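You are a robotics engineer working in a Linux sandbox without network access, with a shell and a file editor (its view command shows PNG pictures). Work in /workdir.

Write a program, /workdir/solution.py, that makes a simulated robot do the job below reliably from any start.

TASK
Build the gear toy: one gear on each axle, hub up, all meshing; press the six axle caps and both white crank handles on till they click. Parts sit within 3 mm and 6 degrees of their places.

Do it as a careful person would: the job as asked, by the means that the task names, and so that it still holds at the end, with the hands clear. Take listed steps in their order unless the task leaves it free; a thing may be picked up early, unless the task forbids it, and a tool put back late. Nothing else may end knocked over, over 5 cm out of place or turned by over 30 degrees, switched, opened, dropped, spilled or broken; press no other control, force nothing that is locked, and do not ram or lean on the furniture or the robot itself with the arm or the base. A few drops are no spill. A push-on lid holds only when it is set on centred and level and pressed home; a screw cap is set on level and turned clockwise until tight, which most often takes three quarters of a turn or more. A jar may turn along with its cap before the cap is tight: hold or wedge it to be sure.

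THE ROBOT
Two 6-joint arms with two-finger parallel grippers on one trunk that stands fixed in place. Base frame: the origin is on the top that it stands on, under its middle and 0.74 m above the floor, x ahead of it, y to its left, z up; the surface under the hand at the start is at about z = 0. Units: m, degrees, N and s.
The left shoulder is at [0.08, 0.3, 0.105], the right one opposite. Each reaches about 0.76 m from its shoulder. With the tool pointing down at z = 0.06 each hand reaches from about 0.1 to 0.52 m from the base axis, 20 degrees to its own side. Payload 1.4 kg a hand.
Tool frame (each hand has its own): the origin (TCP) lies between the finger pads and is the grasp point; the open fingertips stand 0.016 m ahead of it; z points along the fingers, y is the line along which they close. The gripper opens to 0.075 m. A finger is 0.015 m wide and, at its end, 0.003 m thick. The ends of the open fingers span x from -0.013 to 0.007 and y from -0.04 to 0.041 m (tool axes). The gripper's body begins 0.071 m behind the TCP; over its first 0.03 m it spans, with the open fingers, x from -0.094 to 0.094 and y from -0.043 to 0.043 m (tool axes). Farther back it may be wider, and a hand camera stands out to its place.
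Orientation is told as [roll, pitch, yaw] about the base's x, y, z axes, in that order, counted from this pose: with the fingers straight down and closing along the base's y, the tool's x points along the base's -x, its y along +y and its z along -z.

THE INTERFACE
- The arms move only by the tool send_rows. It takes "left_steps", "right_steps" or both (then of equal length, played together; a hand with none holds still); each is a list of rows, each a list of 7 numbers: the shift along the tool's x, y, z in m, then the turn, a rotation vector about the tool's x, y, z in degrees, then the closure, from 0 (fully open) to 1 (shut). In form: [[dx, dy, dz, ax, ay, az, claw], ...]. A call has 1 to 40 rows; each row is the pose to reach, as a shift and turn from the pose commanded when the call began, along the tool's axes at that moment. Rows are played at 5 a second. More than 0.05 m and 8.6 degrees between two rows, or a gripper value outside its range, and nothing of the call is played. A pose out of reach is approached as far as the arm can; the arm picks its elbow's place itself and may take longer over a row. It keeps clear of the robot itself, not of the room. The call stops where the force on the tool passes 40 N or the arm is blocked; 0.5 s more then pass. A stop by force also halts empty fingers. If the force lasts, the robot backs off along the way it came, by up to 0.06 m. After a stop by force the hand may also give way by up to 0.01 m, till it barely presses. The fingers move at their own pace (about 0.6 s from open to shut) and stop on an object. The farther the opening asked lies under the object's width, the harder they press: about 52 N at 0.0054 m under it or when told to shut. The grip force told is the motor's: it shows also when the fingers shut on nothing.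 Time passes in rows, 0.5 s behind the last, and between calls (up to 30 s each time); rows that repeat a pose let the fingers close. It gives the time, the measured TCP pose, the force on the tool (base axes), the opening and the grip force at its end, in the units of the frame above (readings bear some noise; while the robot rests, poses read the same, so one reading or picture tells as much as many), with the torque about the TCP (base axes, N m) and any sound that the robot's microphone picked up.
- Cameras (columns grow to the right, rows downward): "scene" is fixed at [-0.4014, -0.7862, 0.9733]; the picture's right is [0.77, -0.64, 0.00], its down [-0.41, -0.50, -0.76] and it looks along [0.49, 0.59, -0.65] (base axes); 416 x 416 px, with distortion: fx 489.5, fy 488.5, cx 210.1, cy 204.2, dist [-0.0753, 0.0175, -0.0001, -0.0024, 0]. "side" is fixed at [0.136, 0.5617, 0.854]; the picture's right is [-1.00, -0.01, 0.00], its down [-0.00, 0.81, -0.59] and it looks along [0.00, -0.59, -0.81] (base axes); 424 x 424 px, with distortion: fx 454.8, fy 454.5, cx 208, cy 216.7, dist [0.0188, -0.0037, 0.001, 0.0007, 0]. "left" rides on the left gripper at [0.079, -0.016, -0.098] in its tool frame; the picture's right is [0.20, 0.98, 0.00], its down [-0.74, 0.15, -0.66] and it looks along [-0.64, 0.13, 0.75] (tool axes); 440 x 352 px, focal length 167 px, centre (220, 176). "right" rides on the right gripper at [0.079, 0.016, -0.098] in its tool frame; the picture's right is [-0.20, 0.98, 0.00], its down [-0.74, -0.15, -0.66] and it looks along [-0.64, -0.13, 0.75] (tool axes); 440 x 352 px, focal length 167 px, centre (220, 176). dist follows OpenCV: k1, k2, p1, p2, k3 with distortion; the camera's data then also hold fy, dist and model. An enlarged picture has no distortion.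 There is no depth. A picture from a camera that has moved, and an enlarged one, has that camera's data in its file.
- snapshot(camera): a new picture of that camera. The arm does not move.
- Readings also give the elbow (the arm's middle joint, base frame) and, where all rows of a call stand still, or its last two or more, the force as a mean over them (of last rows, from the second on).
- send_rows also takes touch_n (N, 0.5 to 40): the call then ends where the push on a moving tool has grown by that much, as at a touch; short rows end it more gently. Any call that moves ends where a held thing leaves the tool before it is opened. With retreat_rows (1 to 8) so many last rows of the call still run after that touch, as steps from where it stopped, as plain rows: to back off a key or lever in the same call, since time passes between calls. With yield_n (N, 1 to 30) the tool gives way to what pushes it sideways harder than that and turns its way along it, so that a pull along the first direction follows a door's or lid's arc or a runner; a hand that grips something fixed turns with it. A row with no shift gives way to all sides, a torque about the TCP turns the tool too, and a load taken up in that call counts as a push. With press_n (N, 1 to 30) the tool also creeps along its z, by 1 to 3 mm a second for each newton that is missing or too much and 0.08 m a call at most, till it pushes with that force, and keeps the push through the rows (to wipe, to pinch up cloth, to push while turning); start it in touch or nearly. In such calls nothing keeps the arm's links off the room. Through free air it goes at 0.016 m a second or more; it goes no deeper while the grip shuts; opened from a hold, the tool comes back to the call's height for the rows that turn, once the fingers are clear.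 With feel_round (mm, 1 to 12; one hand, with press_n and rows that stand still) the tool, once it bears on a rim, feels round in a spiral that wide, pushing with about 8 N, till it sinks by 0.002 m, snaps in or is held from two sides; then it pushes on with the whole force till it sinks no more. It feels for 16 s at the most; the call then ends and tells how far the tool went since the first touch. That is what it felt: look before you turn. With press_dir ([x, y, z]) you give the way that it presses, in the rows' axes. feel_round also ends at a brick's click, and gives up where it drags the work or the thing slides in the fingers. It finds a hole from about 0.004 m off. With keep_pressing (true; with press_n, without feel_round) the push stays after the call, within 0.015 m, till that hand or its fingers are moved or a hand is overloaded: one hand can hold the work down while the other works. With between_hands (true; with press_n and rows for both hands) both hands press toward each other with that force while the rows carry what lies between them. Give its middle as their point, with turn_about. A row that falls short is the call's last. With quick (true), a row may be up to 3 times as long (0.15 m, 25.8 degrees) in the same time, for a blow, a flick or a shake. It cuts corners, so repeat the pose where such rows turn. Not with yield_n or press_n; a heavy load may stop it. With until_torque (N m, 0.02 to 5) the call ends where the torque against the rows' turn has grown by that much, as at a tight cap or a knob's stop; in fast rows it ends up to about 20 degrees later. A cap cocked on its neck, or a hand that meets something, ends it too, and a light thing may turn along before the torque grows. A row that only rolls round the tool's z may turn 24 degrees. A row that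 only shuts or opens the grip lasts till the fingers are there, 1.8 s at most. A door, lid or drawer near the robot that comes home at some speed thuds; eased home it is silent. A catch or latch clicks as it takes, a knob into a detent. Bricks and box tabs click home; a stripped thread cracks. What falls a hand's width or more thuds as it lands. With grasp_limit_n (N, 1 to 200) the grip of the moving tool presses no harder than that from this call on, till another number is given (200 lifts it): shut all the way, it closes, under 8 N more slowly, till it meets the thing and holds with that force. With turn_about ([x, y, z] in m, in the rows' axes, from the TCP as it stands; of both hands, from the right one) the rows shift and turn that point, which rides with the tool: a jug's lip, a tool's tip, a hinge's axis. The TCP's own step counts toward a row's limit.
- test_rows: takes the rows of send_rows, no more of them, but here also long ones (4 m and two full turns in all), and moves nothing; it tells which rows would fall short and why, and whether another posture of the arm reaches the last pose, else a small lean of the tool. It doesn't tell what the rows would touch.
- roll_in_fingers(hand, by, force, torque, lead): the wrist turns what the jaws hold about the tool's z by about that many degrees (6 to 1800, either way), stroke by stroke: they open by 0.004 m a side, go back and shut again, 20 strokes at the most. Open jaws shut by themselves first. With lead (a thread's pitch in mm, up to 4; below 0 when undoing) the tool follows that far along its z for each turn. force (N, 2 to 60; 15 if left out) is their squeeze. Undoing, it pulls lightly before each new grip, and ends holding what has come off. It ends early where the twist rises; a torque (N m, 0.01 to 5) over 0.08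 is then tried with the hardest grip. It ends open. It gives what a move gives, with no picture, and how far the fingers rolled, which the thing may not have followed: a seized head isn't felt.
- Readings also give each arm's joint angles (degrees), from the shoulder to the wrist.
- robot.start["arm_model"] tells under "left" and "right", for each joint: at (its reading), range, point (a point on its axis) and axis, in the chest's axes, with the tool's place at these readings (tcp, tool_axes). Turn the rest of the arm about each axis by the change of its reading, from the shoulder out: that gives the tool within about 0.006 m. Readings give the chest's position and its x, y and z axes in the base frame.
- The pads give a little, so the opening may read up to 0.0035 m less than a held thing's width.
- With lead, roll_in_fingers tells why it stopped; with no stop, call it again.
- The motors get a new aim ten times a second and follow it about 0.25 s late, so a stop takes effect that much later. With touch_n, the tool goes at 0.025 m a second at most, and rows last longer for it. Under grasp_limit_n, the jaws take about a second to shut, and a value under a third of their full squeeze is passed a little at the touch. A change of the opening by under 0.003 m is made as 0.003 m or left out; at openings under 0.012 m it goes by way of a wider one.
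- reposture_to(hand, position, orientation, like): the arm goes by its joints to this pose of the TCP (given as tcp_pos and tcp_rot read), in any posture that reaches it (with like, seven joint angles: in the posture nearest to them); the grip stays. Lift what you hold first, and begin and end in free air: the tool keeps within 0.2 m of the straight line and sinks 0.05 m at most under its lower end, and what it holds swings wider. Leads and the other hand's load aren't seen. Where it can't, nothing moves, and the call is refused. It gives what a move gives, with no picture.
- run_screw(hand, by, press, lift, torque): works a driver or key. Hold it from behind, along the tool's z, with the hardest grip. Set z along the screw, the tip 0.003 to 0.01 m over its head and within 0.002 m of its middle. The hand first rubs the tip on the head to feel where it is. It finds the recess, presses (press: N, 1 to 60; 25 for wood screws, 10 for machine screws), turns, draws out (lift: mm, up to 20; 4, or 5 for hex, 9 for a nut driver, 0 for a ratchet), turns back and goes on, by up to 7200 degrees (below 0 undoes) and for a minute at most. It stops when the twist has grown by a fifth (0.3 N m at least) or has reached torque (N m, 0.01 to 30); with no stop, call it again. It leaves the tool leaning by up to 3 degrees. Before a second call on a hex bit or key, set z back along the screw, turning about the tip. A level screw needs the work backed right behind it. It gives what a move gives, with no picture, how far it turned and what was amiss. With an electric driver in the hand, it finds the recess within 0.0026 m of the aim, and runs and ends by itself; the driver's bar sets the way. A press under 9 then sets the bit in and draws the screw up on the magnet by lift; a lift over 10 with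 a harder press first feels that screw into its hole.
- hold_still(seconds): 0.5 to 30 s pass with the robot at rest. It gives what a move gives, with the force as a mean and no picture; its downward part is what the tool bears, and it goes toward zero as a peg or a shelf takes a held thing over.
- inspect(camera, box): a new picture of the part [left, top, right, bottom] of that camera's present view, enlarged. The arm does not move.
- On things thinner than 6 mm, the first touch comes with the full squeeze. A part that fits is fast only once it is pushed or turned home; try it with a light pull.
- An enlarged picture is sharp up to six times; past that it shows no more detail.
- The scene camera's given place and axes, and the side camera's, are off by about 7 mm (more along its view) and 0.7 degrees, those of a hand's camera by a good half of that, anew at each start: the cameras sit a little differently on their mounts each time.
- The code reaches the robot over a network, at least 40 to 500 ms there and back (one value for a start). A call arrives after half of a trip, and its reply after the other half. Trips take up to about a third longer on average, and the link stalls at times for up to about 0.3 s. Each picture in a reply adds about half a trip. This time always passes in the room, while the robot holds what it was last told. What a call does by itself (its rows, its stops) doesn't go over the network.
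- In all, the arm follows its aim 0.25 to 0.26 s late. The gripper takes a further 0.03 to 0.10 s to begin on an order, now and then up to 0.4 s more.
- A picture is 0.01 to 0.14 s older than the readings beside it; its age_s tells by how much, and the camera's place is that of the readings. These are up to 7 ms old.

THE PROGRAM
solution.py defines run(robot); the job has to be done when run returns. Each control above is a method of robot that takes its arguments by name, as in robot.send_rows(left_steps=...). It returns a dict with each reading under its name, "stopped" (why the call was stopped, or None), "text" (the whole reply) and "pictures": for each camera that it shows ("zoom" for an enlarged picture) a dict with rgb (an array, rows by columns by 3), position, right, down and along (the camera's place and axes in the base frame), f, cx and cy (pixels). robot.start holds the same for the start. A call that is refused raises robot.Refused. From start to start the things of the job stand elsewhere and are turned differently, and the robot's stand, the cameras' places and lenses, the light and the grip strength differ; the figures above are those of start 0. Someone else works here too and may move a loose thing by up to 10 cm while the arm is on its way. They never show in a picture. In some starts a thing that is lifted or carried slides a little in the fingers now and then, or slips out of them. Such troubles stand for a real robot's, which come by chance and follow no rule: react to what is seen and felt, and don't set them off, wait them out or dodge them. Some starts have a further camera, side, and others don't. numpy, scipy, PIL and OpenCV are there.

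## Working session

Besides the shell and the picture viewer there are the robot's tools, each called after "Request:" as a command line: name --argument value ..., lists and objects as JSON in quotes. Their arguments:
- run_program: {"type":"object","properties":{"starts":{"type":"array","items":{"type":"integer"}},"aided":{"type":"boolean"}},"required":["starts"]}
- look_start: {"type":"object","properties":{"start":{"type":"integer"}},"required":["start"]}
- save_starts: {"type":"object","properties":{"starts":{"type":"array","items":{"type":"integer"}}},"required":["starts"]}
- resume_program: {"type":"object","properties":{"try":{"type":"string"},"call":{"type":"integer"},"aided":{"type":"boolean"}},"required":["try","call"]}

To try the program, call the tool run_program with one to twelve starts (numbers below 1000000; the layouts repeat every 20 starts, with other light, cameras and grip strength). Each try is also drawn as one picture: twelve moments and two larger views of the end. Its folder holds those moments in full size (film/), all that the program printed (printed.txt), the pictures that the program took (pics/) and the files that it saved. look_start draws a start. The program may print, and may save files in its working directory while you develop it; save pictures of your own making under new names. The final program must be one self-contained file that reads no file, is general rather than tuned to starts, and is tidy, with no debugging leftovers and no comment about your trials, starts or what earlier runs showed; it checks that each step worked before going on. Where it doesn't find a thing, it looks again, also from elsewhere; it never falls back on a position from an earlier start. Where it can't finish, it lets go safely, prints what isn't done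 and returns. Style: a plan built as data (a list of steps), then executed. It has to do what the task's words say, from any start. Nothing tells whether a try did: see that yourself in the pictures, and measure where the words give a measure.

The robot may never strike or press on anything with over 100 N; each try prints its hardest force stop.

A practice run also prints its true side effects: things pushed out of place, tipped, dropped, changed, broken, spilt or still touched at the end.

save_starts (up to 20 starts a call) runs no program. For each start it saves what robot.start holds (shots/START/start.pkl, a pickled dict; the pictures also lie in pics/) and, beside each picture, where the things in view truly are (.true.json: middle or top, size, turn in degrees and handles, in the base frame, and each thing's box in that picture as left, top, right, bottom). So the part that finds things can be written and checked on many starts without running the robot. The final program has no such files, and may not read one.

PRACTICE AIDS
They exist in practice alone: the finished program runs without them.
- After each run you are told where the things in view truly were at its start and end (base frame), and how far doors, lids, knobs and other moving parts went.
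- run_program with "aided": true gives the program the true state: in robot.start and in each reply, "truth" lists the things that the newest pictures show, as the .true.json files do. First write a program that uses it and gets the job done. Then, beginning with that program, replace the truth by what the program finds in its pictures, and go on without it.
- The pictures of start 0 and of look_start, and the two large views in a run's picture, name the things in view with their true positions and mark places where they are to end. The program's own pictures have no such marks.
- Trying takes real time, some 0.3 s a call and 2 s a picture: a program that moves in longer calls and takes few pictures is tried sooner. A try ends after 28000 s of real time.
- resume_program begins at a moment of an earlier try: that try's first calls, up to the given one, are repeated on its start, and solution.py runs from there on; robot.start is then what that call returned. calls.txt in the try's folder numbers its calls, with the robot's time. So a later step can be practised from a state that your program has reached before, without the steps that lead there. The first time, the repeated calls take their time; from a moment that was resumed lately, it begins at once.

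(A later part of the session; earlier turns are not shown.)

```bash
cd /workdir; ls; wc -l src/*.py; cat dev/build.py; cat dev/stub_main.py
```

```text
dev
pics
runs
shots
solution.py
src
src_bak1
src_bak2
src_bak3
start0
view
    98 src/a_math.py
    68 src/b_kin.py
   132 src/c_shapes.py
   310 src/d_vision.py
   148 src/e_kit.py
   250 src/f_arm.py
   147 src/g_find.py
   153 src/h_bench.py
   202 src/i_plan.py
   347 src/j_scout.py
   364 src/k_build.py
  2219 total
import glob,re,sys
out=[]
for f in sorted(glob.glob('/workdir/src/*.py')):
    for l in open(f):
        s=l.rstrip('\n')
        if s.rstrip().endswith('#dev'): continue
        s=re.sub(r'\s*#final$','',s)
        out.append(s)
text='\n'.join(out).rstrip()+'\n'
text=re.sub(r'\n{4,}','\n\n\n',text)
compile(text,'solution.py','exec')
open(sys.argv[1] if len(sys.argv)>1 else '/workdir/solution.py','w').write(text)
print(len(text.split('\n')),'lines; longest',max(map(len,text.split('\n'))))
import sys; sys.path.insert(0,'/workdir/dev')
from harness import *
def run(robot): main(robot)
```

```bash
cd /workdir; cat src/h_bench.py src/i_plan.py
```

```text
# ---------------------------------------------------------------- what is where

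@dataclass(frozen=True)
class Step:
    """A part of this kind is to sit on this axle, or on the crank pin of this axle's gear."""
    kind: Kind
    axle: int

    def __str__(self):
        return f"{self.kind.name} at axle {self.axle + 1}"


@dataclass(eq=False)
class Part:
    kind: Kind
    pose: np.ndarray
    tries: int = 0  # how often a hand has come for it in vain

    @property
    def middle(self):
        return self.kind.middle(self.pose)

    @property
    def outline(self):
        return apply(self.pose, self.kind.outline)

    def prisms(self):
        return [(self.pose @ pose(p=(x, y, 0)), 0, 0, *sizes) for x, y, *sizes in self.kind.bodies]


def slab(T, size):
    """The prism that reaches down from a rounded rectangle."""
    length, width, radius = np.array(size) * MM
    return T, length / 2 - radius, width / 2 - radius, radius, -1, 0


class Solids:
    """Prisms with rounded corners: (pose, half length, half width, radius, bottom, top)."""

    def __init__(self, prisms):
        self.prisms = prisms
        self.frames = np.float32([inverse(prism[0])[:3] for prism in prisms])
        self.sizes = np.float32([prism[1:] for prism in prisms]).T[..., None]
        self.tops = np.array([prism[0][2, 3] + prism[5] for prism in prisms])

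    def distances(self, points):
        """From each prism to each point; negative inside."""
        x, y, z = np.moveaxis(self.frames @ np.float32(np.c_[points, np.ones(len(points))].T), 1, 0)
        half_x, half_y, radius, bottom, top = self.sizes

        def corner(a, b):
            return np.sqrt(np.maximum(a, 0) ** 2 + np.maximum(b, 0) ** 2) + np.minimum(np.maximum(a, b), 0)

        return corner(corner(np.abs(x) - half_x, np.abs(y) - half_y) - radius, np.maximum(bottom - z, z - top))

    def near(self, point, reach):
        return Solids([prism for prism, distance in zip(self.prisms, self.distances([point])[:, 0]) if distance < reach])


class Bench:
    """The toy, the mat and the loose parts, as last seen."""

    POLE_RADIUS, SHOULDER_RADIUS = 0.055, 0.055

    def __init__(self, arms):
        self.arms = arms
        self.base = self.mat = None
        self.loose = []
        self.mounted = {}  # each finished step, and its part's pose on the base

    # -- the toy

    def toy_shape(self):
        shape = Shape().add(BASE_SHAPE, np.zeros(3))
        for axle in AXLES:
            shape.add(AXLE_SHAPE, axle)
        for step, T in self.mounted.items():
            if step.kind.teeth:
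                shape.add(HUB_SHAPE, T[:3, 3]).solid(step.kind.radius / MM, 0, WASHER_TOP + DISC_TOP, T[:2, 3] / MM)
            else:
                shape.add(step.kind.shape, T[:3, 3])
        return shape

    def neighbours(self, axle):
        return [step for step in self.mounted if step.kind.teeth and abs(step.axle - axle) == 1]

    def bearing_on(self, step):
        """The mounted gears whose turn the step's seat depends on."""
        return self.neighbours(step.axle) if step.kind.teeth else [Step(TRAIN[step.axle], step.axle)] * (step.kind is HANDLE)

    def seat(self, step):
        """The pose in which the step's part belongs. A gear has its teeth in the gaps of its neighbour."""
        axle = AXLES[step.axle]
        if step.kind is CAP:
            return self.base @ pose(p=axle + Z * CAP_SEAT * MM)
        if step.kind is HANDLE:
            return self.base @ self.mounted[Step(TRAIN[step.axle], step.axle)] @ pose(p=np.r_[PIN_AT, HANDLE_SEAT] * MM)
        yaw = 0.0
        for other in self.neighbours(step.axle):
            line = heading(axle - AXLES[other.axle])
            phase = (heading(self.mounted[other][:3, 0]) - line) * other.kind.teeth
            yaw = line + np.pi + (np.pi - wrapped(phase)) / step.kind.teeth
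        return self.base @ pose(rot(Z * yaw), axle + Z * WASHER_TOP * MM)

    def mounted_parts(self):
        return [Part(step.kind, self.base @ T) for step, T in self.mounted.items()]

    # -- what is in the way

    def floors(self):
        """The table, the mat and the board."""
        slabs = [(np.eye(4), (4000, 4000, 0)), (self.mat, MAT_SIZE), (self.base, BOARD_SIZE)]
        return [slab(T, size) for T, size in slabs if T is not None]

    def things(self, without=None):
        prisms = self.floors()
        if self.base is not None:
            prisms += [(self.base @ pose(p=axle), 0, 0, AXLE_RADIUS * MM, 0, AXLE_TOP * MM) for axle in AXLES]
        for part in self.loose + self.mounted_parts():
            prisms += part.prisms() if part is not without else []
        return prisms

    def obstacles(self, without=None):
        """The things, and the robot's trunk and shoulders."""
        shoulders = [(pose(p=arm.linkage.foot), 0, 0, self.SHOULDER_RADIUS, -1, 0.09) for arm in self.arms]
        return self.things(without) + shoulders + [(np.eye(4), 0, 0, self.POLE_RADIUS, 0, 1)]

    def screens(self, point, without=None):
        """What may hide a thing at the point."""
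        parts = [part for part in self.loose if part is not without and np.linalg.norm(part.middle - point) < 0.1]
        return [(part.kind.shape, part.pose) for part in parts] + [(self.toy_shape(), self.base)]

    def resting(self, part):
        """The part, moved up or down till it touches what it lies on."""
        floors = Solids([(T, half_x - 3 * MM, half_y - 3 * MM, *rest) for T, half_x, half_y, *rest in self.floors()])
        lifts, outline = np.arange(-7, 18, 0.25) * MM, part.outline
        lift = next((lift for lift in lifts if floors.distances(outline + Z * lift).min() > -0.3 * MM), 0.0)
        return Part(part.kind, shifted(part.pose, Z * lift * (lift > lifts[0])))

    def way_out(self, part):
        """How far a part has to go straight up to be free: off an axle, if it hangs on one."""
        tips = apply(self.base, AXLES + Z * AXLE_TOP * MM)
        near = np.linalg.norm((tips - part.middle)[:, :2], axis=1) < part.kind.size / 2 + 5 * MM
        return max([15 * MM, *(tips[near, 2] - part.outline[:, 2].min() + 8 * MM)])

    def surface_point(self, view, point, height):
        """Where the line of sight to a point comes within this height of a surface."""
        ray = unit(point - view.eye)
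        line = view.eye + ray * ((np.arange(45, -1, -1) * MM + height - view.eye[2]) / min(ray[2], -0.1))[:, None]
        discs = [part.prisms()[0] for part in self.mounted_parts() if part.kind.teeth]
        return line[np.argmax(Solids(self.floors() + discs).distances(line - Z * height).min(0) < 0.5 * MM)]


# ---------------------------------------------------------------- choosing grasps and routes

RELAY_COST = 4.0
REST = (-15, 0.25, 0.16, 12)  # where an idle hand waits: degrees toward the other arm, reach, height and tilt
OPENINGS = ((8 * MM, 0.0), (4.5 * MM, 1.0))  # the play between the open fingers and the part, and its cost


@dataclass
class Grasp:
    cost: float = np.inf
    arm: Arm = None
    tool: np.ndarray = None
    gap: float = OPEN
    site: object = None


@functools.cache
def gripper_model(gap):
    """Points of the gripper, and the room that each needs: the more, the farther it is from the fingertips."""
    points = gripper_points(gap)
    return points, 0.05 * np.maximum(np.linalg.norm(points - FINGERTIP, axis=1) - 0.025, 0)


@functools.cache
def holds_for(kind):
    """Tool poses in the part's frame that differ by more than a turn under which the part looks the same."""
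    best, lowest, farthest = kind.grip
    phases = np.linspace(0, 2 * np.pi / kind.teeth, 36 // kind.teeth, endpoint=False) if kind.teeth else [0.0]
    holds = []
    for tilt in (np.arange(-30, 50, 7.5) if kind.teeth else np.arange(-180, 180, 7.5)) * DEG:
        R, along, across = rot(-Y * tilt) @ TOOL_DOWN, np.cos(tilt), max(abs(np.sin(tilt)), 1e-3)
        passing = min(farthest, (kind.width / 2 - FINGERTIP_HALF_WIDTH * abs(along)) / across)
        height = max(best, lowest + passing * along + FINGERTIP_HALF_WIDTH * across)
        for level_of_pads in (height, 14 * MM) if kind is HANDLE and across > 0.85 else (height,):
            holds += list(axis_turns(phases) @ pose(R, Z * level_of_pads - R @ (FINGERTIP - Z * passing)))
    for closing in () if kind.teeth else (Z, -Z):
        R = np.c_[np.cross(closing, -X), closing, -X]
        holds.append(pose(R, Z * kind.height / 2 - R @ (FINGERTIP + np.array([3.5, 0, -5]) * MM)))
    return holds


@functools.cache
def spins_for(kind):
    return axis_turns(np.linspace(0, 2 * np.pi, kind.teeth or 36, endpoint=False))


def squared(kind, T):
    """The same pose of a round part, with its y axis level."""
    if kind.teeth:
        return T
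    across = unit(np.cross(Z, T[:3, 2])) if abs(T[2, 2]) < 0.99 else unit(np.cross(T[:3, 2], X))
    return pose(np.c_[np.cross(across, T[:3, 2]), across, T[:3, 2]], T[:3, 3])


def posture_costs(arm, tools, rise):
    """How awkward these tool poses are for the arm, which also has to hover above them."""
    q = arm.joints(tools)
    margin = np.minimum(arm.linkage.margin(q), arm.linkage.margin(arm.joints(shifted(tools, Z * rise))))
    tilt = np.arctan2(-tools[:, 2, 0], -tools[:, 2, 2])
    costs = (np.exp(-np.maximum(margin, 0) / (6 * DEG)) * 2 + ((tilt - 5 * DEG) / (30 * DEG)) ** 2
             + (q[:, 4] / (50 * DEG)) ** 2 + (q[:, 5] / (120 * DEG)) ** 2)
    for T, cost in arm.shunned:
        alike = np.einsum("nij,ij->n", tools[:, :3, :3], T[:3, :3]) > 1 + 2 * np.cos(14 * DEG)
        costs[alike & (np.linalg.norm(tools[:, :3, 3] - T[:3, 3], axis=1) < 0.025)] += cost
    wrist = (tools[:, :3, 3] - 0.17 * tools[:, :3, 2] - 0.044 * tools[:, :3, 0])[:, None, :2]
    links = wrist + (arm.linkage.foot[:2] - wrist) * np.linspace(0, 0.8, 9)[:, None]
    clear = np.linalg.norm(links, axis=2).min(1) > Bench.POLE_RADIUS + 0.045
    clear &= np.linalg.norm(tools[:, :2, 3] - arm.around_shoulder(*REST[:2], 0)[:2] * [1, -1], axis=1) > 0.17
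    return np.where((margin > 3 * DEG) & clear & (tools[:, 2, 2] < -0.4), costs, np.inf)


class Site:
    """A pose of a part at which it is to be taken or left, with what stands around it."""

    def __init__(self, part, obstacles, seat=False):
        self.kind, self.pose, self.seat = part.kind, squared(part.kind, part.pose), seat
        self.solids = Solids(obstacles).near(part.middle, 0.22)
        self.beside = self.solids.tops > part.outline[:, 2].min() + 2.5 * MM
        self.rise = 0.045 if part.kind.teeth else 0.025

    def crowding(self, tool, gap):
        """The cost of coming close to things. As a last resort a finger may nudge what stands beside the part."""
        points, room = gripper_model(gap)
        clearances = (self.solids.distances(apply(tool, points)) - room).min(1)
        if (clearances < np.where(self.beside, -4 * MM, -0.8 * MM)).any():
            return np.inf
        return 3 * (np.maximum(1 - clearances[self.beside] / (4 * MM), 0) ** 2).sum() + 8 * (clearances.min() < -0.8 * MM)

    def awkwardness(self, arm, tools, places):
        """At a seat, a slanted wrist is too soft to press, and a crank pin has to stay within reach."""
        costs = posture_costs(arm, tools, self.rise) * (1.5 if self.seat else 0.7)
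        if self.seat and not self.kind.teeth:
            costs += np.maximum(np.arccos(np.clip(-tools[:, 2, 2], -1, 1)) / (6 * DEG) - 4, 0) ** 2
        if self.seat and self.kind.crank:
            pins = places @ np.r_[PIN_AT, 0, 1 / MM] * MM
            reach = np.hypot(pins[:, 0] - arm.linkage.foot[0], np.abs(pins[:, 1]) - abs(arm.linkage.foot[1]))
            costs += (np.maximum(reach, 0.45) - max(reach.min(), 0.45)) / 0.015
        return costs

    def grasp(self, arm, hold, near=None, spare=0.0):
        """The best grasp with this hold, if possible near some joint angles. It may end so much too high."""
        places = self.pose @ spins_for(self.kind)
        tools = places @ hold
        costs, best = self.awkwardness(arm, tools, places), Grasp()
        if near is not None:
            costs += np.minimum(np.abs(arm.joints(tools) - near).max(1) / (10 * DEG), 1.5)
        for k, (play, extra) in itertools.product(np.argsort(costs)[:14], OPENINGS):
            if costs[k] + extra + 0.25 < best.cost:
                gap = self.kind.width_in(hold) + play
                cost = costs[k] + extra + self.crowding(shifted(tools[k], Z * spare), gap)
                best = Grasp(cost, arm, tools[k], gap, self) if cost < best.cost else best
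        return best

    def costs(self, arms):
        """For each arm and hold, the cost of its best grasp."""
        return np.array([[self.grasp(arm, hold).cost for hold in holds_for(self.kind)] for arm in arms])


def cheapest(options):
    """Of these grasps, each with what it costs afterward, the best."""
    return min(options, key=lambda option: option[0].cost + option[1], default=[Grasp()])[0]


def pick_site(bench, part):
    part_at_rest = bench.resting(part)
    return Site(part_at_rest, bench.obstacles(without=part) + part_at_rest.prisms())


def seat_site(bench, step):
    return Site(Part(step.kind, bench.seat(step)), bench.obstacles(), seat=True)


def free_spots(bench, part, count=7):
    """Roomy places, far apart. Those on the mat come first, where the parts show best."""
    radius = part.kind.size / 2
    grid = np.array(list(itertools.product(np.arange(0.12, 0.55, 0.012), np.arange(-0.3, 0.3, 0.012), [0.0])))
    solids = Solids(bench.obstacles(without=part))
    to_mat = solids.distances(grid)[1]
    grid[to_mat < 0, 2] = MAT_TOP
    room = solids.distances(grid + Z * 5 * MM)[2:].min(0)
    edge = np.abs(Solids([(*bench.floors()[1][:4], -1, 1)]).distances(grid)[0])
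    score = np.minimum(np.minimum(room - radius, 0.05), 3 * (edge - radius)) - 0.03 * np.hypot(grid[:, 0] - 0.3, grid[:, 1])
    score += 0.04 * (to_mat < 0)
    score[(room < radius + 8 * MM) | (edge < radius + 3 * MM)] = -np.inf
    spots = []
    while len(spots) < count and np.isfinite(score.max()):
        spots.append(grid[score.argmax()])
        score[np.linalg.norm(grid - spots[-1], axis=1) < 0.09] = -np.inf
    return spots


def site_at(bench, part, spot, R):
    """The site where the part, turned like this, touches a spot."""
    kind = part.kind
    there = Part(kind, pose(R, spot - R[:, 2] * [1, 1, 0] * kind.height / 2 - Z * (kind.outline @ R[2]).min()))
    return Site(there, bench.obstacles(without=part) + (there.prisms()[:1] if kind.teeth else []))


def layovers(bench, part):
    """Ways to put a part down for a new grasp: the site where it is let go, and the one where it comes to lie."""
    tilts = [(0, 0)]
    if part.pose[2, 2] < 0.5:
        tilts += {HANDLE: [(89, 89)], CAP: [(32, 0), (110, 110)]}.get(part.kind, [])
    found = []
    for spot, (left_at, lies_at) in itertools.product(free_spots(bench, part), tilts):
        for azimuth in np.linspace(0, 2 * np.pi, 8 if left_at else 1, endpoint=False):
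            left = site_at(bench, part, spot, rot(Z * azimuth) @ rot(Y * left_at * DEG))
            found.append((left, left if left_at == lies_at else site_at(bench, part, spot, rot(Y * lies_at * DEG))))
    return found


@dataclass
class Route:
    """Which part an arm is to take, and where it may leave it."""
    part: Part
    arm: Arm
    onward: np.ndarray  # for each hold, the cost of the way from there
    stops: list  # the seat and the layovers, each with the cost of the way from there


def best_route(bench, parts, step):
    """The cheapest way to get one of these parts to the step's seat; None if there is none."""
    seat = seat_site(bench, step)
    stops, seating = [(seat, 0.0)], seat.costs(bench.arms)
    picking = {part: pick_site(bench, part).costs(bench.arms) + part.tries for part in parts}
    part, onward = min(parts, key=lambda p: (picking[p] + seating).min()), seating
    handiest = min(parts, key=lambda p: picking[p].min() - 3 * p.pose[2, 2])
    if (picking[part] + seating).min() > RELAY_COST + picking[handiest].min() + seating.min() + 0.5:
        ways = layovers(bench, handiest)
        tables = {site: site.costs(bench.arms) for site in set(itertools.chain(*ways))}
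        leaving, taking = (np.array([tables[way[k]] for way in ways]).reshape(-1, *seating.shape) for k in range(2))
        for _ in range(3):
            remaining = (taking + onward).min((1, 2)) + RELAY_COST
            onward = np.minimum(seating, (leaving + remaining[:, None, None]).min(0, initial=np.inf))
        stops += [(way[0], cost) for way, cost in zip(ways, remaining) if np.isfinite(cost)]
        part = min(parts, key=lambda p: (picking[p] + (onward if p is handiest else seating)).min())
        onward = onward if part is handiest else seating
    costs = (picking[part] + onward).min(1)
    note("route", step, costs, "direct", (picking[part] + seating).min(1), "from", part.middle / MM, part.pose[:3, 2])  #dev
    return Route(part, bench.arms[costs.argmin()], onward[costs.argmin()], stops) if np.isfinite(costs.min()) else None
```

```bash
cd /workdir; cat src/k_build.py
```

```text
# ---------------------------------------------------------------- handling the parts

HOVER = 4 * MM
HELD_PRESS, FINGERTIP_PRESS = 24, 32  # N; a part slides in the fingers under more than the first
ROUNDS = 24  # of taking a part, for one step
FAILED_COST, REFUSED_COST = 8, 30  # of a grasp that went wrong, and of one that the robot cannot take up


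def gripped(kind, T):
    """A part's pose in the tool's frame once the fingers have centred it."""
    by_its_ends = abs(T[1, 2]) > 0.7
    axis, across = (Y * np.sign(T[1, 2]), X) if by_its_ends else (unit(T[:3, 2] * [1, 0, 1]), Y)
    R = rot_between(T[:3, 2], axis) @ T[:3, :3] if kind.teeth else np.c_[np.cross(across, axis), across, axis]
    return pose(R, kind.middle(T) * [1, 0, 1] - axis * kind.height / 2)


def lowest_fingertip(tool, gap):
    return apply(tool, finger_rings(gap)[:, 0].reshape(-1, 3))[:, 2].min()


class Builder:
    """Carries out steps."""

    def __init__(self, scout, errors):
        self.scout, self.bench, self.errors = scout, scout.bench, errors
        self.grasp = None  # the one that is being tried
        self.clicks = 0  # as many as the hand had heard before it set the latest part on

    def carry_out(self, step):
        """Tells whether the step got done."""
        troubled = False
        for _ in range(ROUNDS):
            try:
                if troubled:
                    self.recover()
                troubled = False
                if step not in self.bench.mounted:
                    parts = self.scout.parts_of(step.kind)
                    if not parts:
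                        print(f"No {step.kind.name} is to be seen.")
                        break
                    self.advance(step, parts)
                if step in self.bench.mounted:
                    self.confirm(step)
                    return True
            except self.errors as trouble:
                print(f"{step}: {trouble}")  #final
                note("TROUBLE", step, trouble)  #dev
                troubled = True
                if self.grasp:
                    self.grasp.arm.shunned.append((self.grasp.tool, FAILED_COST))
            finally:
                self.grasp = None
        self.bench.mounted.pop(step, None)
        return False

    def advance(self, step, parts):
        """Takes one of the parts to the step's seat, or to a layover on the way there."""
        route = best_route(self.bench, parts, step)
        if route is None or route.part.tries > 2:
            return self.scout.look_anew([route.part] if route else parts)
        route.part.tries += 1
        self.take(route)
        if self.choose(route.arm, route.stops).site.seat:
            self.mount(route.arm, step)
        else:
            self.put_down(route.arm)

    def recover(self):
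        """Lifts the hand that was at work clear, and puts down what it holds."""
        arm = self.scout.busy
        if not arm:
            return
        with contextlib.suppress(Trouble):
            arm.relax()
        if arm.gap < 4 * MM:
            arm.load = None
        lowest = apply(arm.tool, arm.load.outline)[:, 2].min() if arm.load else lowest_fingertip(arm.tool, arm.gap)
        if lowest < 0.09:
            arm.rise(min(0.09 - lowest, 0.04))
        if arm.load:
            part = Part(arm.load.kind, arm.tool @ arm.load.pose)
            stops = [(way[0], 3 * (1 - way[1].pose[2, 2])) for way in layovers(self.bench, part)]
            stops += [(site_at(self.bench, part, spot, arm.aimed(spot, 10 * DEG)[:3, :3] @ arm.load.pose[:3, :3]), 20)
                      for spot in free_spots(self.bench, part)]
            self.choose(arm, stops)
            self.put_down(arm)

    # -- taking and leaving

    def adopt(self, arm, options):
        """Settles on the cheapest grasp that the robot can take up. options lists grasps, each with the cost thereafter."""
        self.scout.engage(arm)
        self.grasp = None
        for _ in range(8):
            grasp = cheapest(options())
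            if not np.isfinite(grasp.cost):
                break
            if arm.can_work_at(grasp.tool, grasp.site.rise):
                self.grasp = grasp
                return grasp
            arm.shunned.append((grasp.tool, REFUSED_COST))
        raise Trouble(f"the {arm.name} hand finds no way to go on")

    def aim_at(self, route, near=None):
        """Chooses the grasp. Gives the tool's pose in it, and one from where the fingers go straight down to it."""
        part, site = route.part, pick_site(self.bench, route.part)
        holds = [(hold, cost) for hold, cost in zip(holds_for(part.kind), route.onward) if np.isfinite(cost)]
        grasp = self.adopt(route.arm, lambda: [(site.grasp(route.arm, hold, near), cost) for hold, cost in holds])
        tool = shifted(grasp.tool, part.pose[:3, 3] - site.pose[:3, 3])
        up = unit(Z - tool[:3, 1] * tool[2, 1])
        return tool, shifted(tool, up / up[2] * (part.outline[:, 2].max() - lowest_fingertip(tool, grasp.gap) + HOVER))

    def hover_over(self, route):
        """Brings the open fingers right above the part, by looking at it. Gives the poses of aim_at."""
        arm, part, scout = route.arm, route.part, self.scout
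        tool, hover = self.aim_at(route)
        arm.set_gap(self.grasp.gap)
        scout.travel(arm, arm.joints(hover) + LIFT * 4 * DEG)
        for attempt in range(5):
            T = scout.examine(arm, part.kind, part.middle, (12 if attempt == 0 else 4) * MM, part)
            if T is None:
                self.bench.loose.remove(part)
                raise Trouble(f"the {part.kind.name} is no longer where it was")
            part.pose = T
            tool, hover = self.aim_at(route, arm.goal)
            miss = apply(inverse(hover) @ arm.tool, FINGERTIP) - FINGERTIP
            turn = np.linalg.norm(difference(hover, arm.tool)[3:])
            note(" take", arm.name, miss / MM, turn / DEG, self.grasp.gap / MM, "tool z", tool[:3, 2], "cost", self.grasp.cost, "sag", (self.grasp.site.pose[2, 3] - part.pose[2, 3]) / MM)  #dev
            if abs(self.grasp.gap - arm.gap) > 2.5 * MM:
                arm.set_gap(self.grasp.gap)
            if attempt and np.linalg.norm(miss / [2 * MM, 1.3 * MM, 3.5 * MM]) < 1 and turn < 3 * DEG:
                break
            if np.linalg.norm(miss) > 45 * MM or turn > 20 * DEG:
                scout.travel(arm, arm.joints(hover) + LIFT * 4 * DEG)
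            arm.settle(hover)
        return tool, hover

    def take(self, route):
        arm, part, kind = route.arm, route.part, route.part.kind
        tool, hover = self.hover_over(route)
        arm.glide(tool)
        if arm.above(tool) > 1 * MM:
            note(" short", arm.above(tool) / MM)  #dev
            arm.glide(shifted(tool, -Z * min(arm.above(tool), 5 * MM)))
        note(" down", (apply(arm.tool, FINGERTIP) - apply(tool, FINGERTIP)) / MM)  #dev
        if arm.above(tool) > 5.5 * MM:
            arm.glide(hover)
            raise Trouble(f"the fingers do not get down around the {kind.name}")
        hold = inverse(part.pose) @ tool
        arm.set_gap(*np.linspace(arm.gap, kind.width_in(hold) - 8 * MM, 5)[1:], 0)
        note(" grip", arm.gap / MM, arm.reply[f"{arm.name}_grasp_force"])  #dev
        if not kind.fills(arm.gap, hold):
            arm.set_gap(self.grasp.gap)
            arm.glide(hover)
            raise Trouble(f"the fingers did not close on the {kind.name}")
        self.bench.loose.remove(part)
        arm.load = Part(kind, gripped(kind, inverse(arm.tool) @ part.pose))
        arm.glide(shifted(tool, Z * self.bench.way_out(part)), 3 * MM)
        self.scout.check_load(arm, ((1.5, 0.5, 1.5), (1, 4, 1)))

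    def choose(self, arm, stops):
        """Chooses where and how to leave the part, by the way it is held."""
        hold = inverse(arm.load.pose)
        grasp = self.adopt(arm, lambda: [(site.grasp(arm, hold, spare=(1.5 if site.seat else 3) * MM), cost) for site, cost in stops])
        note("leave", arm.name, "seat" if grasp.site.seat else "layover", grasp.site.pose[:3, 3] / MM, grasp.site.pose[:3, 2], "tool z", grasp.tool[:3, 2], "cost", grasp.cost)  #dev
        return grasp

    def let_go(self, arm, gap):
        """Opens the fingers and draws them up off the part, which is given back as it then lies."""
        part = Part(arm.load.kind, arm.tool @ arm.load.pose)
        with contextlib.suppress(Trouble):
            arm.relax()
        arm.set_gap(*np.linspace(arm.gap, gap, 4)[1:])
        arm.load = None
        arm.rise(max(part.outline[:, 2].max() - lowest_fingertip(arm.tool, gap), 0) + 10 * MM)
        return part

    def put_down(self, arm):
        """Leaves the part at the chosen layover."""
        kind, grasp = arm.load.kind, self.grasp
        place = grasp.tool @ arm.load.pose
        self.scout.travel(arm, arm.joints(shifted(grasp.tool, Z * 22 * MM)))
        with contextlib.suppress(Trouble):
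            self.scout.check_load(arm)
        if arm.gap < 4 * MM:
            raise Trouble(f"the {kind.name} has left the fingers")
        held = grasp.tool @ arm.load.pose
        tool = turned(grasp.tool, rot_between(held[:3, 2], place[:3, 2]), held[:3, 3])
        tool = shifted(tool, place[:3, 3] - held[:3, 3])
        arm.settle(shifted(tool, Z * 8 * MM))
        for depth in (5 * MM, 10 * MM):
            arm.glide(shifted(tool, -Z * depth), 1.5 * MM)
            note(" put", depth / MM, arm.above(tool) / MM)  #dev
            if arm.above(tool) > 3 * MM - depth:
                break
        part = self.let_go(arm, grasp.gap + (0 if kind.teeth else 8 * MM))
        arm.move(arm.goal + LIFT * 3 * DEG)
        T = self.scout.examine(arm, kind, part.middle, 15 * MM, part)
        if T is not None:
            self.bench.loose.append(Part(kind, T))

    # -- mounting

    def go_over_seat(self, arm, step):
        tool = self.choose(arm, [(seat_site(self.bench, step), 0)]).tool
        self.scout.travel(arm, arm.joints(shifted(tool, Z * (step.kind.travel + HOVER))) + LIFT * 3 * DEG)

    def seated_tool(self, arm, step):
        """The tool pose, nearest to the present one, that has the held part on its seat."""
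        seat, held = self.bench.seat(step), arm.tool @ arm.load.pose
        R = rot_between(held[:3, 2], seat[:3, 2]) @ held[:3, :3]
        if step.kind.teeth and self.bench.neighbours(step.axle):
            R = rot(seat[:3, 2] * wrapped(heading(seat[:3, 0]) - heading(R[:, 0]), 2 * np.pi / step.kind.teeth)) @ R
        return pose(R, seat[:3, 3]) @ inverse(arm.load.pose)

    def measure(self, arm, step):
        """Looks at the held part and at its seat. Tells whether the toy is where it was."""
        views = self.scout.check_base(arm, self.scout.check_load(arm, also=self.bench.seat(step)[:3, 3]))
        for gear in self.bench.bearing_on(step) if views else ():
            self.scout.check_mounted(gear, views)
        return views is not None

    def line_up(self, arm, step):
        """Brings the held part's hole right above its axle or pin."""
        for attempt in range(7):
            if not self.measure(arm, step):
                self.scout.locate_base(arm)
                self.go_over_seat(arm, step)
                continue
            hover = shifted(self.seated_tool(arm, step), self.bench.base[:3, 2] * (step.kind.travel + HOVER))
            mouth = arm.load.pose[:3, 3]
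            miss, turn = apply(arm.tool, mouth) - apply(hover, mouth), difference(arm.tool, hover)[3:]
            note(" line up", miss / MM, turn / DEG)  #dev
            close = np.linalg.norm(miss * [1, 1, 0.25]) < (0.6 + 0.2 * attempt) * MM and np.linalg.norm(turn) < 1.5 * DEG
            if close and arm.way is not None:
                return
            arm.settle(hover)
        raise Trouble(f"the {step.kind.name} does not come to rest above its seat")

    def mount(self, arm, step):
        kind, bench, self.clicks = step.kind, self.bench, arm.clicks
        self.go_over_seat(arm, step)
        for _ in range(3):
            self.line_up(arm, step)
            hover, seated = arm.place(arm.goal), self.seated_tool(arm, step)
            seated = shifted(hover, -Z * (hover[2, 3] - seated[2, 3]))
            if (self.slide_on if kind.teeth else self.press_on)(arm, seated):
                break
            arm.relax()
            arm.glide(shifted(hover, Z * 3 * MM))
        else:
            raise Trouble(f"the {kind.name} does not go on")
        onto_base = inverse(bench.base)
        yaw = heading((onto_base @ arm.tool @ arm.load.pose)[:3, 0])
        bench.mounted[step] = pose(rot(Z * yaw), (onto_base @ bench.seat(step))[:3, 3])
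        self.let_go(arm, self.grasp.gap)

    def confirm(self, step):
        """Makes sure of a part that was set on: a gear has to show on its seat, the others have to have clicked."""
        arm, kind = self.scout.busy, step.kind
        note("MOUNTED", step, arm.clicks - self.clicks)  #dev
        for _ in range(3):
            if not kind.teeth and arm.clicks > self.clicks:
                return
            if not self.scout.is_seated(arm, step):
                del self.bench.mounted[step]
                raise Trouble(f"the {kind.name} does not sit on its seat")
            if kind.teeth:
                return
            self.press_home(arm, step)
        if arm.clicks == self.clicks:
            print(f"{step}: it is pressed down, but no click was heard.")

    def slide_on(self, arm, seated):
        """Lowers a gear over its axle. Tells whether it went all the way."""
        travel, mouth = arm.load.kind.travel, arm.load.pose[:3, 3]
        for goal, step, most in ((travel - 12 * MM, 1.5 * MM, travel - 4 * MM), (-6 * MM, 2.5 * MM, 4 * MM)):
            arm.glide(shifted(seated, Z * goal), step)
            note(" slide", goal / MM, arm.above(seated, mouth) / MM, (apply(arm.tool, FINGERTIP) - apply(arm.place(arm.goal), FINGERTIP)) / MM, np.array(arm.reply[f"{arm.name}_wrist_force"]))  #dev
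            if arm.above(seated, mouth) > most:
                return False
        return True

    @staticmethod
    def press(arm, point, forces):
        """Presses down at a point of the tool with one force after another. Tells whether there was a click.

        A slanted wrist is too weak to press straight down; it also leans along its fingers.
        """
        clicks, slant = arm.clicks, arm.tool[:3, 2] * [1, 1, 0]
        way = unit(slant) * np.clip(1.7 * (np.linalg.norm(slant) - 0.45), 0, 0.45) - Z
        with contextlib.suppress(Trouble):
            for force in forces:
                if arm.clicks == clicks and arm.above(arm.place(arm.goal), point) > -20 * MM:
                    arm.push(way * force, point)
                    note(" press", force, (apply(arm.tool, point) - apply(arm.place(arm.goal), point)) / MM, np.array(arm.reply[f"{arm.name}_wrist_force"]), arm.clicks - clicks)  #dev
        return arm.clicks > clicks

    def press_on(self, arm, seated):
        """Sets a cap or a handle on its tip and presses till it clicks. Tells whether its hole found the tip."""
        travel, mouth = arm.load.kind.travel, arm.load.pose[:3, 3]
        arm.glide(shifted(seated, Z * (travel - 6 * MM)), 1.0 * MM)
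        if self.press(arm, mouth, (2, 4, 6)):
            return True
        note(" on tip", arm.above(seated, mouth) / MM)  #dev
        if arm.above(seated, mouth) > travel - 2.5 * MM:
            return False
        self.press(arm, mouth, range(8, HELD_PRESS + 1, 2))
        return True

    def press_home(self, arm, step):
        """Presses a part that has not clicked yet down with the edge of the shut fingers."""
        top = apply(self.bench.base @ self.bench.mounted[step], Z * step.kind.height)
        edge = FINGERTIP + X * FINGERTIP_HALF_WIDTH * 0.8
        tool = arm.least_tilted(top, range(8, 50, 5), edge)
        self.scout.travel(arm, arm.joints(shifted(tool, Z * 15 * MM)))
        arm.set_gap(0)
        for _ in range(2):
            arm.settle(shifted(tool, Z * 6 * MM))
            self.scout.check_base(arm, arm.look_closely(top, 25 * MM))
            top = apply(self.bench.base @ self.bench.mounted[step], Z * step.kind.height)
            tool = shifted(tool, top - apply(tool, edge))
        arm.glide(tool, 1.0 * MM)
        self.press(arm, edge, range(2, FINGERTIP_PRESS + 1, 2))
        arm.relax()
        arm.rise(15 * MM)
        arm.set_gap(step.kind.width + 8 * MM)

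    def finish(self):
        """Leaves both hands empty and clear of the toy."""
        for _ in range(3):
            with contextlib.suppress(*self.errors):
                self.recover()
                self.scout.park()
                return
        arm = self.scout.busy
        if arm and arm.load:
            arm.set_gap(OPEN)


# ---------------------------------------------------------------- the plan

PLAN = ([Step(gear, axle) for axle, gear in enumerate(TRAIN)]
        + [Step(CAP, axle) for axle in range(len(AXLES))]
        + [Step(HANDLE, axle) for axle, gear in enumerate(TRAIN) if gear.crank])


def run(robot):
    scout = Scout(Bench([Arm(robot, hand) for hand in HANDS]))
    builder = Builder(scout, (Trouble, robot.Refused))
    try:
        scout.calibrate()
        scout.survey()
        for step in PLAN:
            if not builder.carry_out(step):
                break
    except builder.errors as trouble:
        print(f"Stopped: {trouble}")
    builder.finish()
    left = [str(step) for step in PLAN if step not in scout.bench.mounted]
    print("Not done: " + ", ".join(left) if left else "The gear toy is built.")
```

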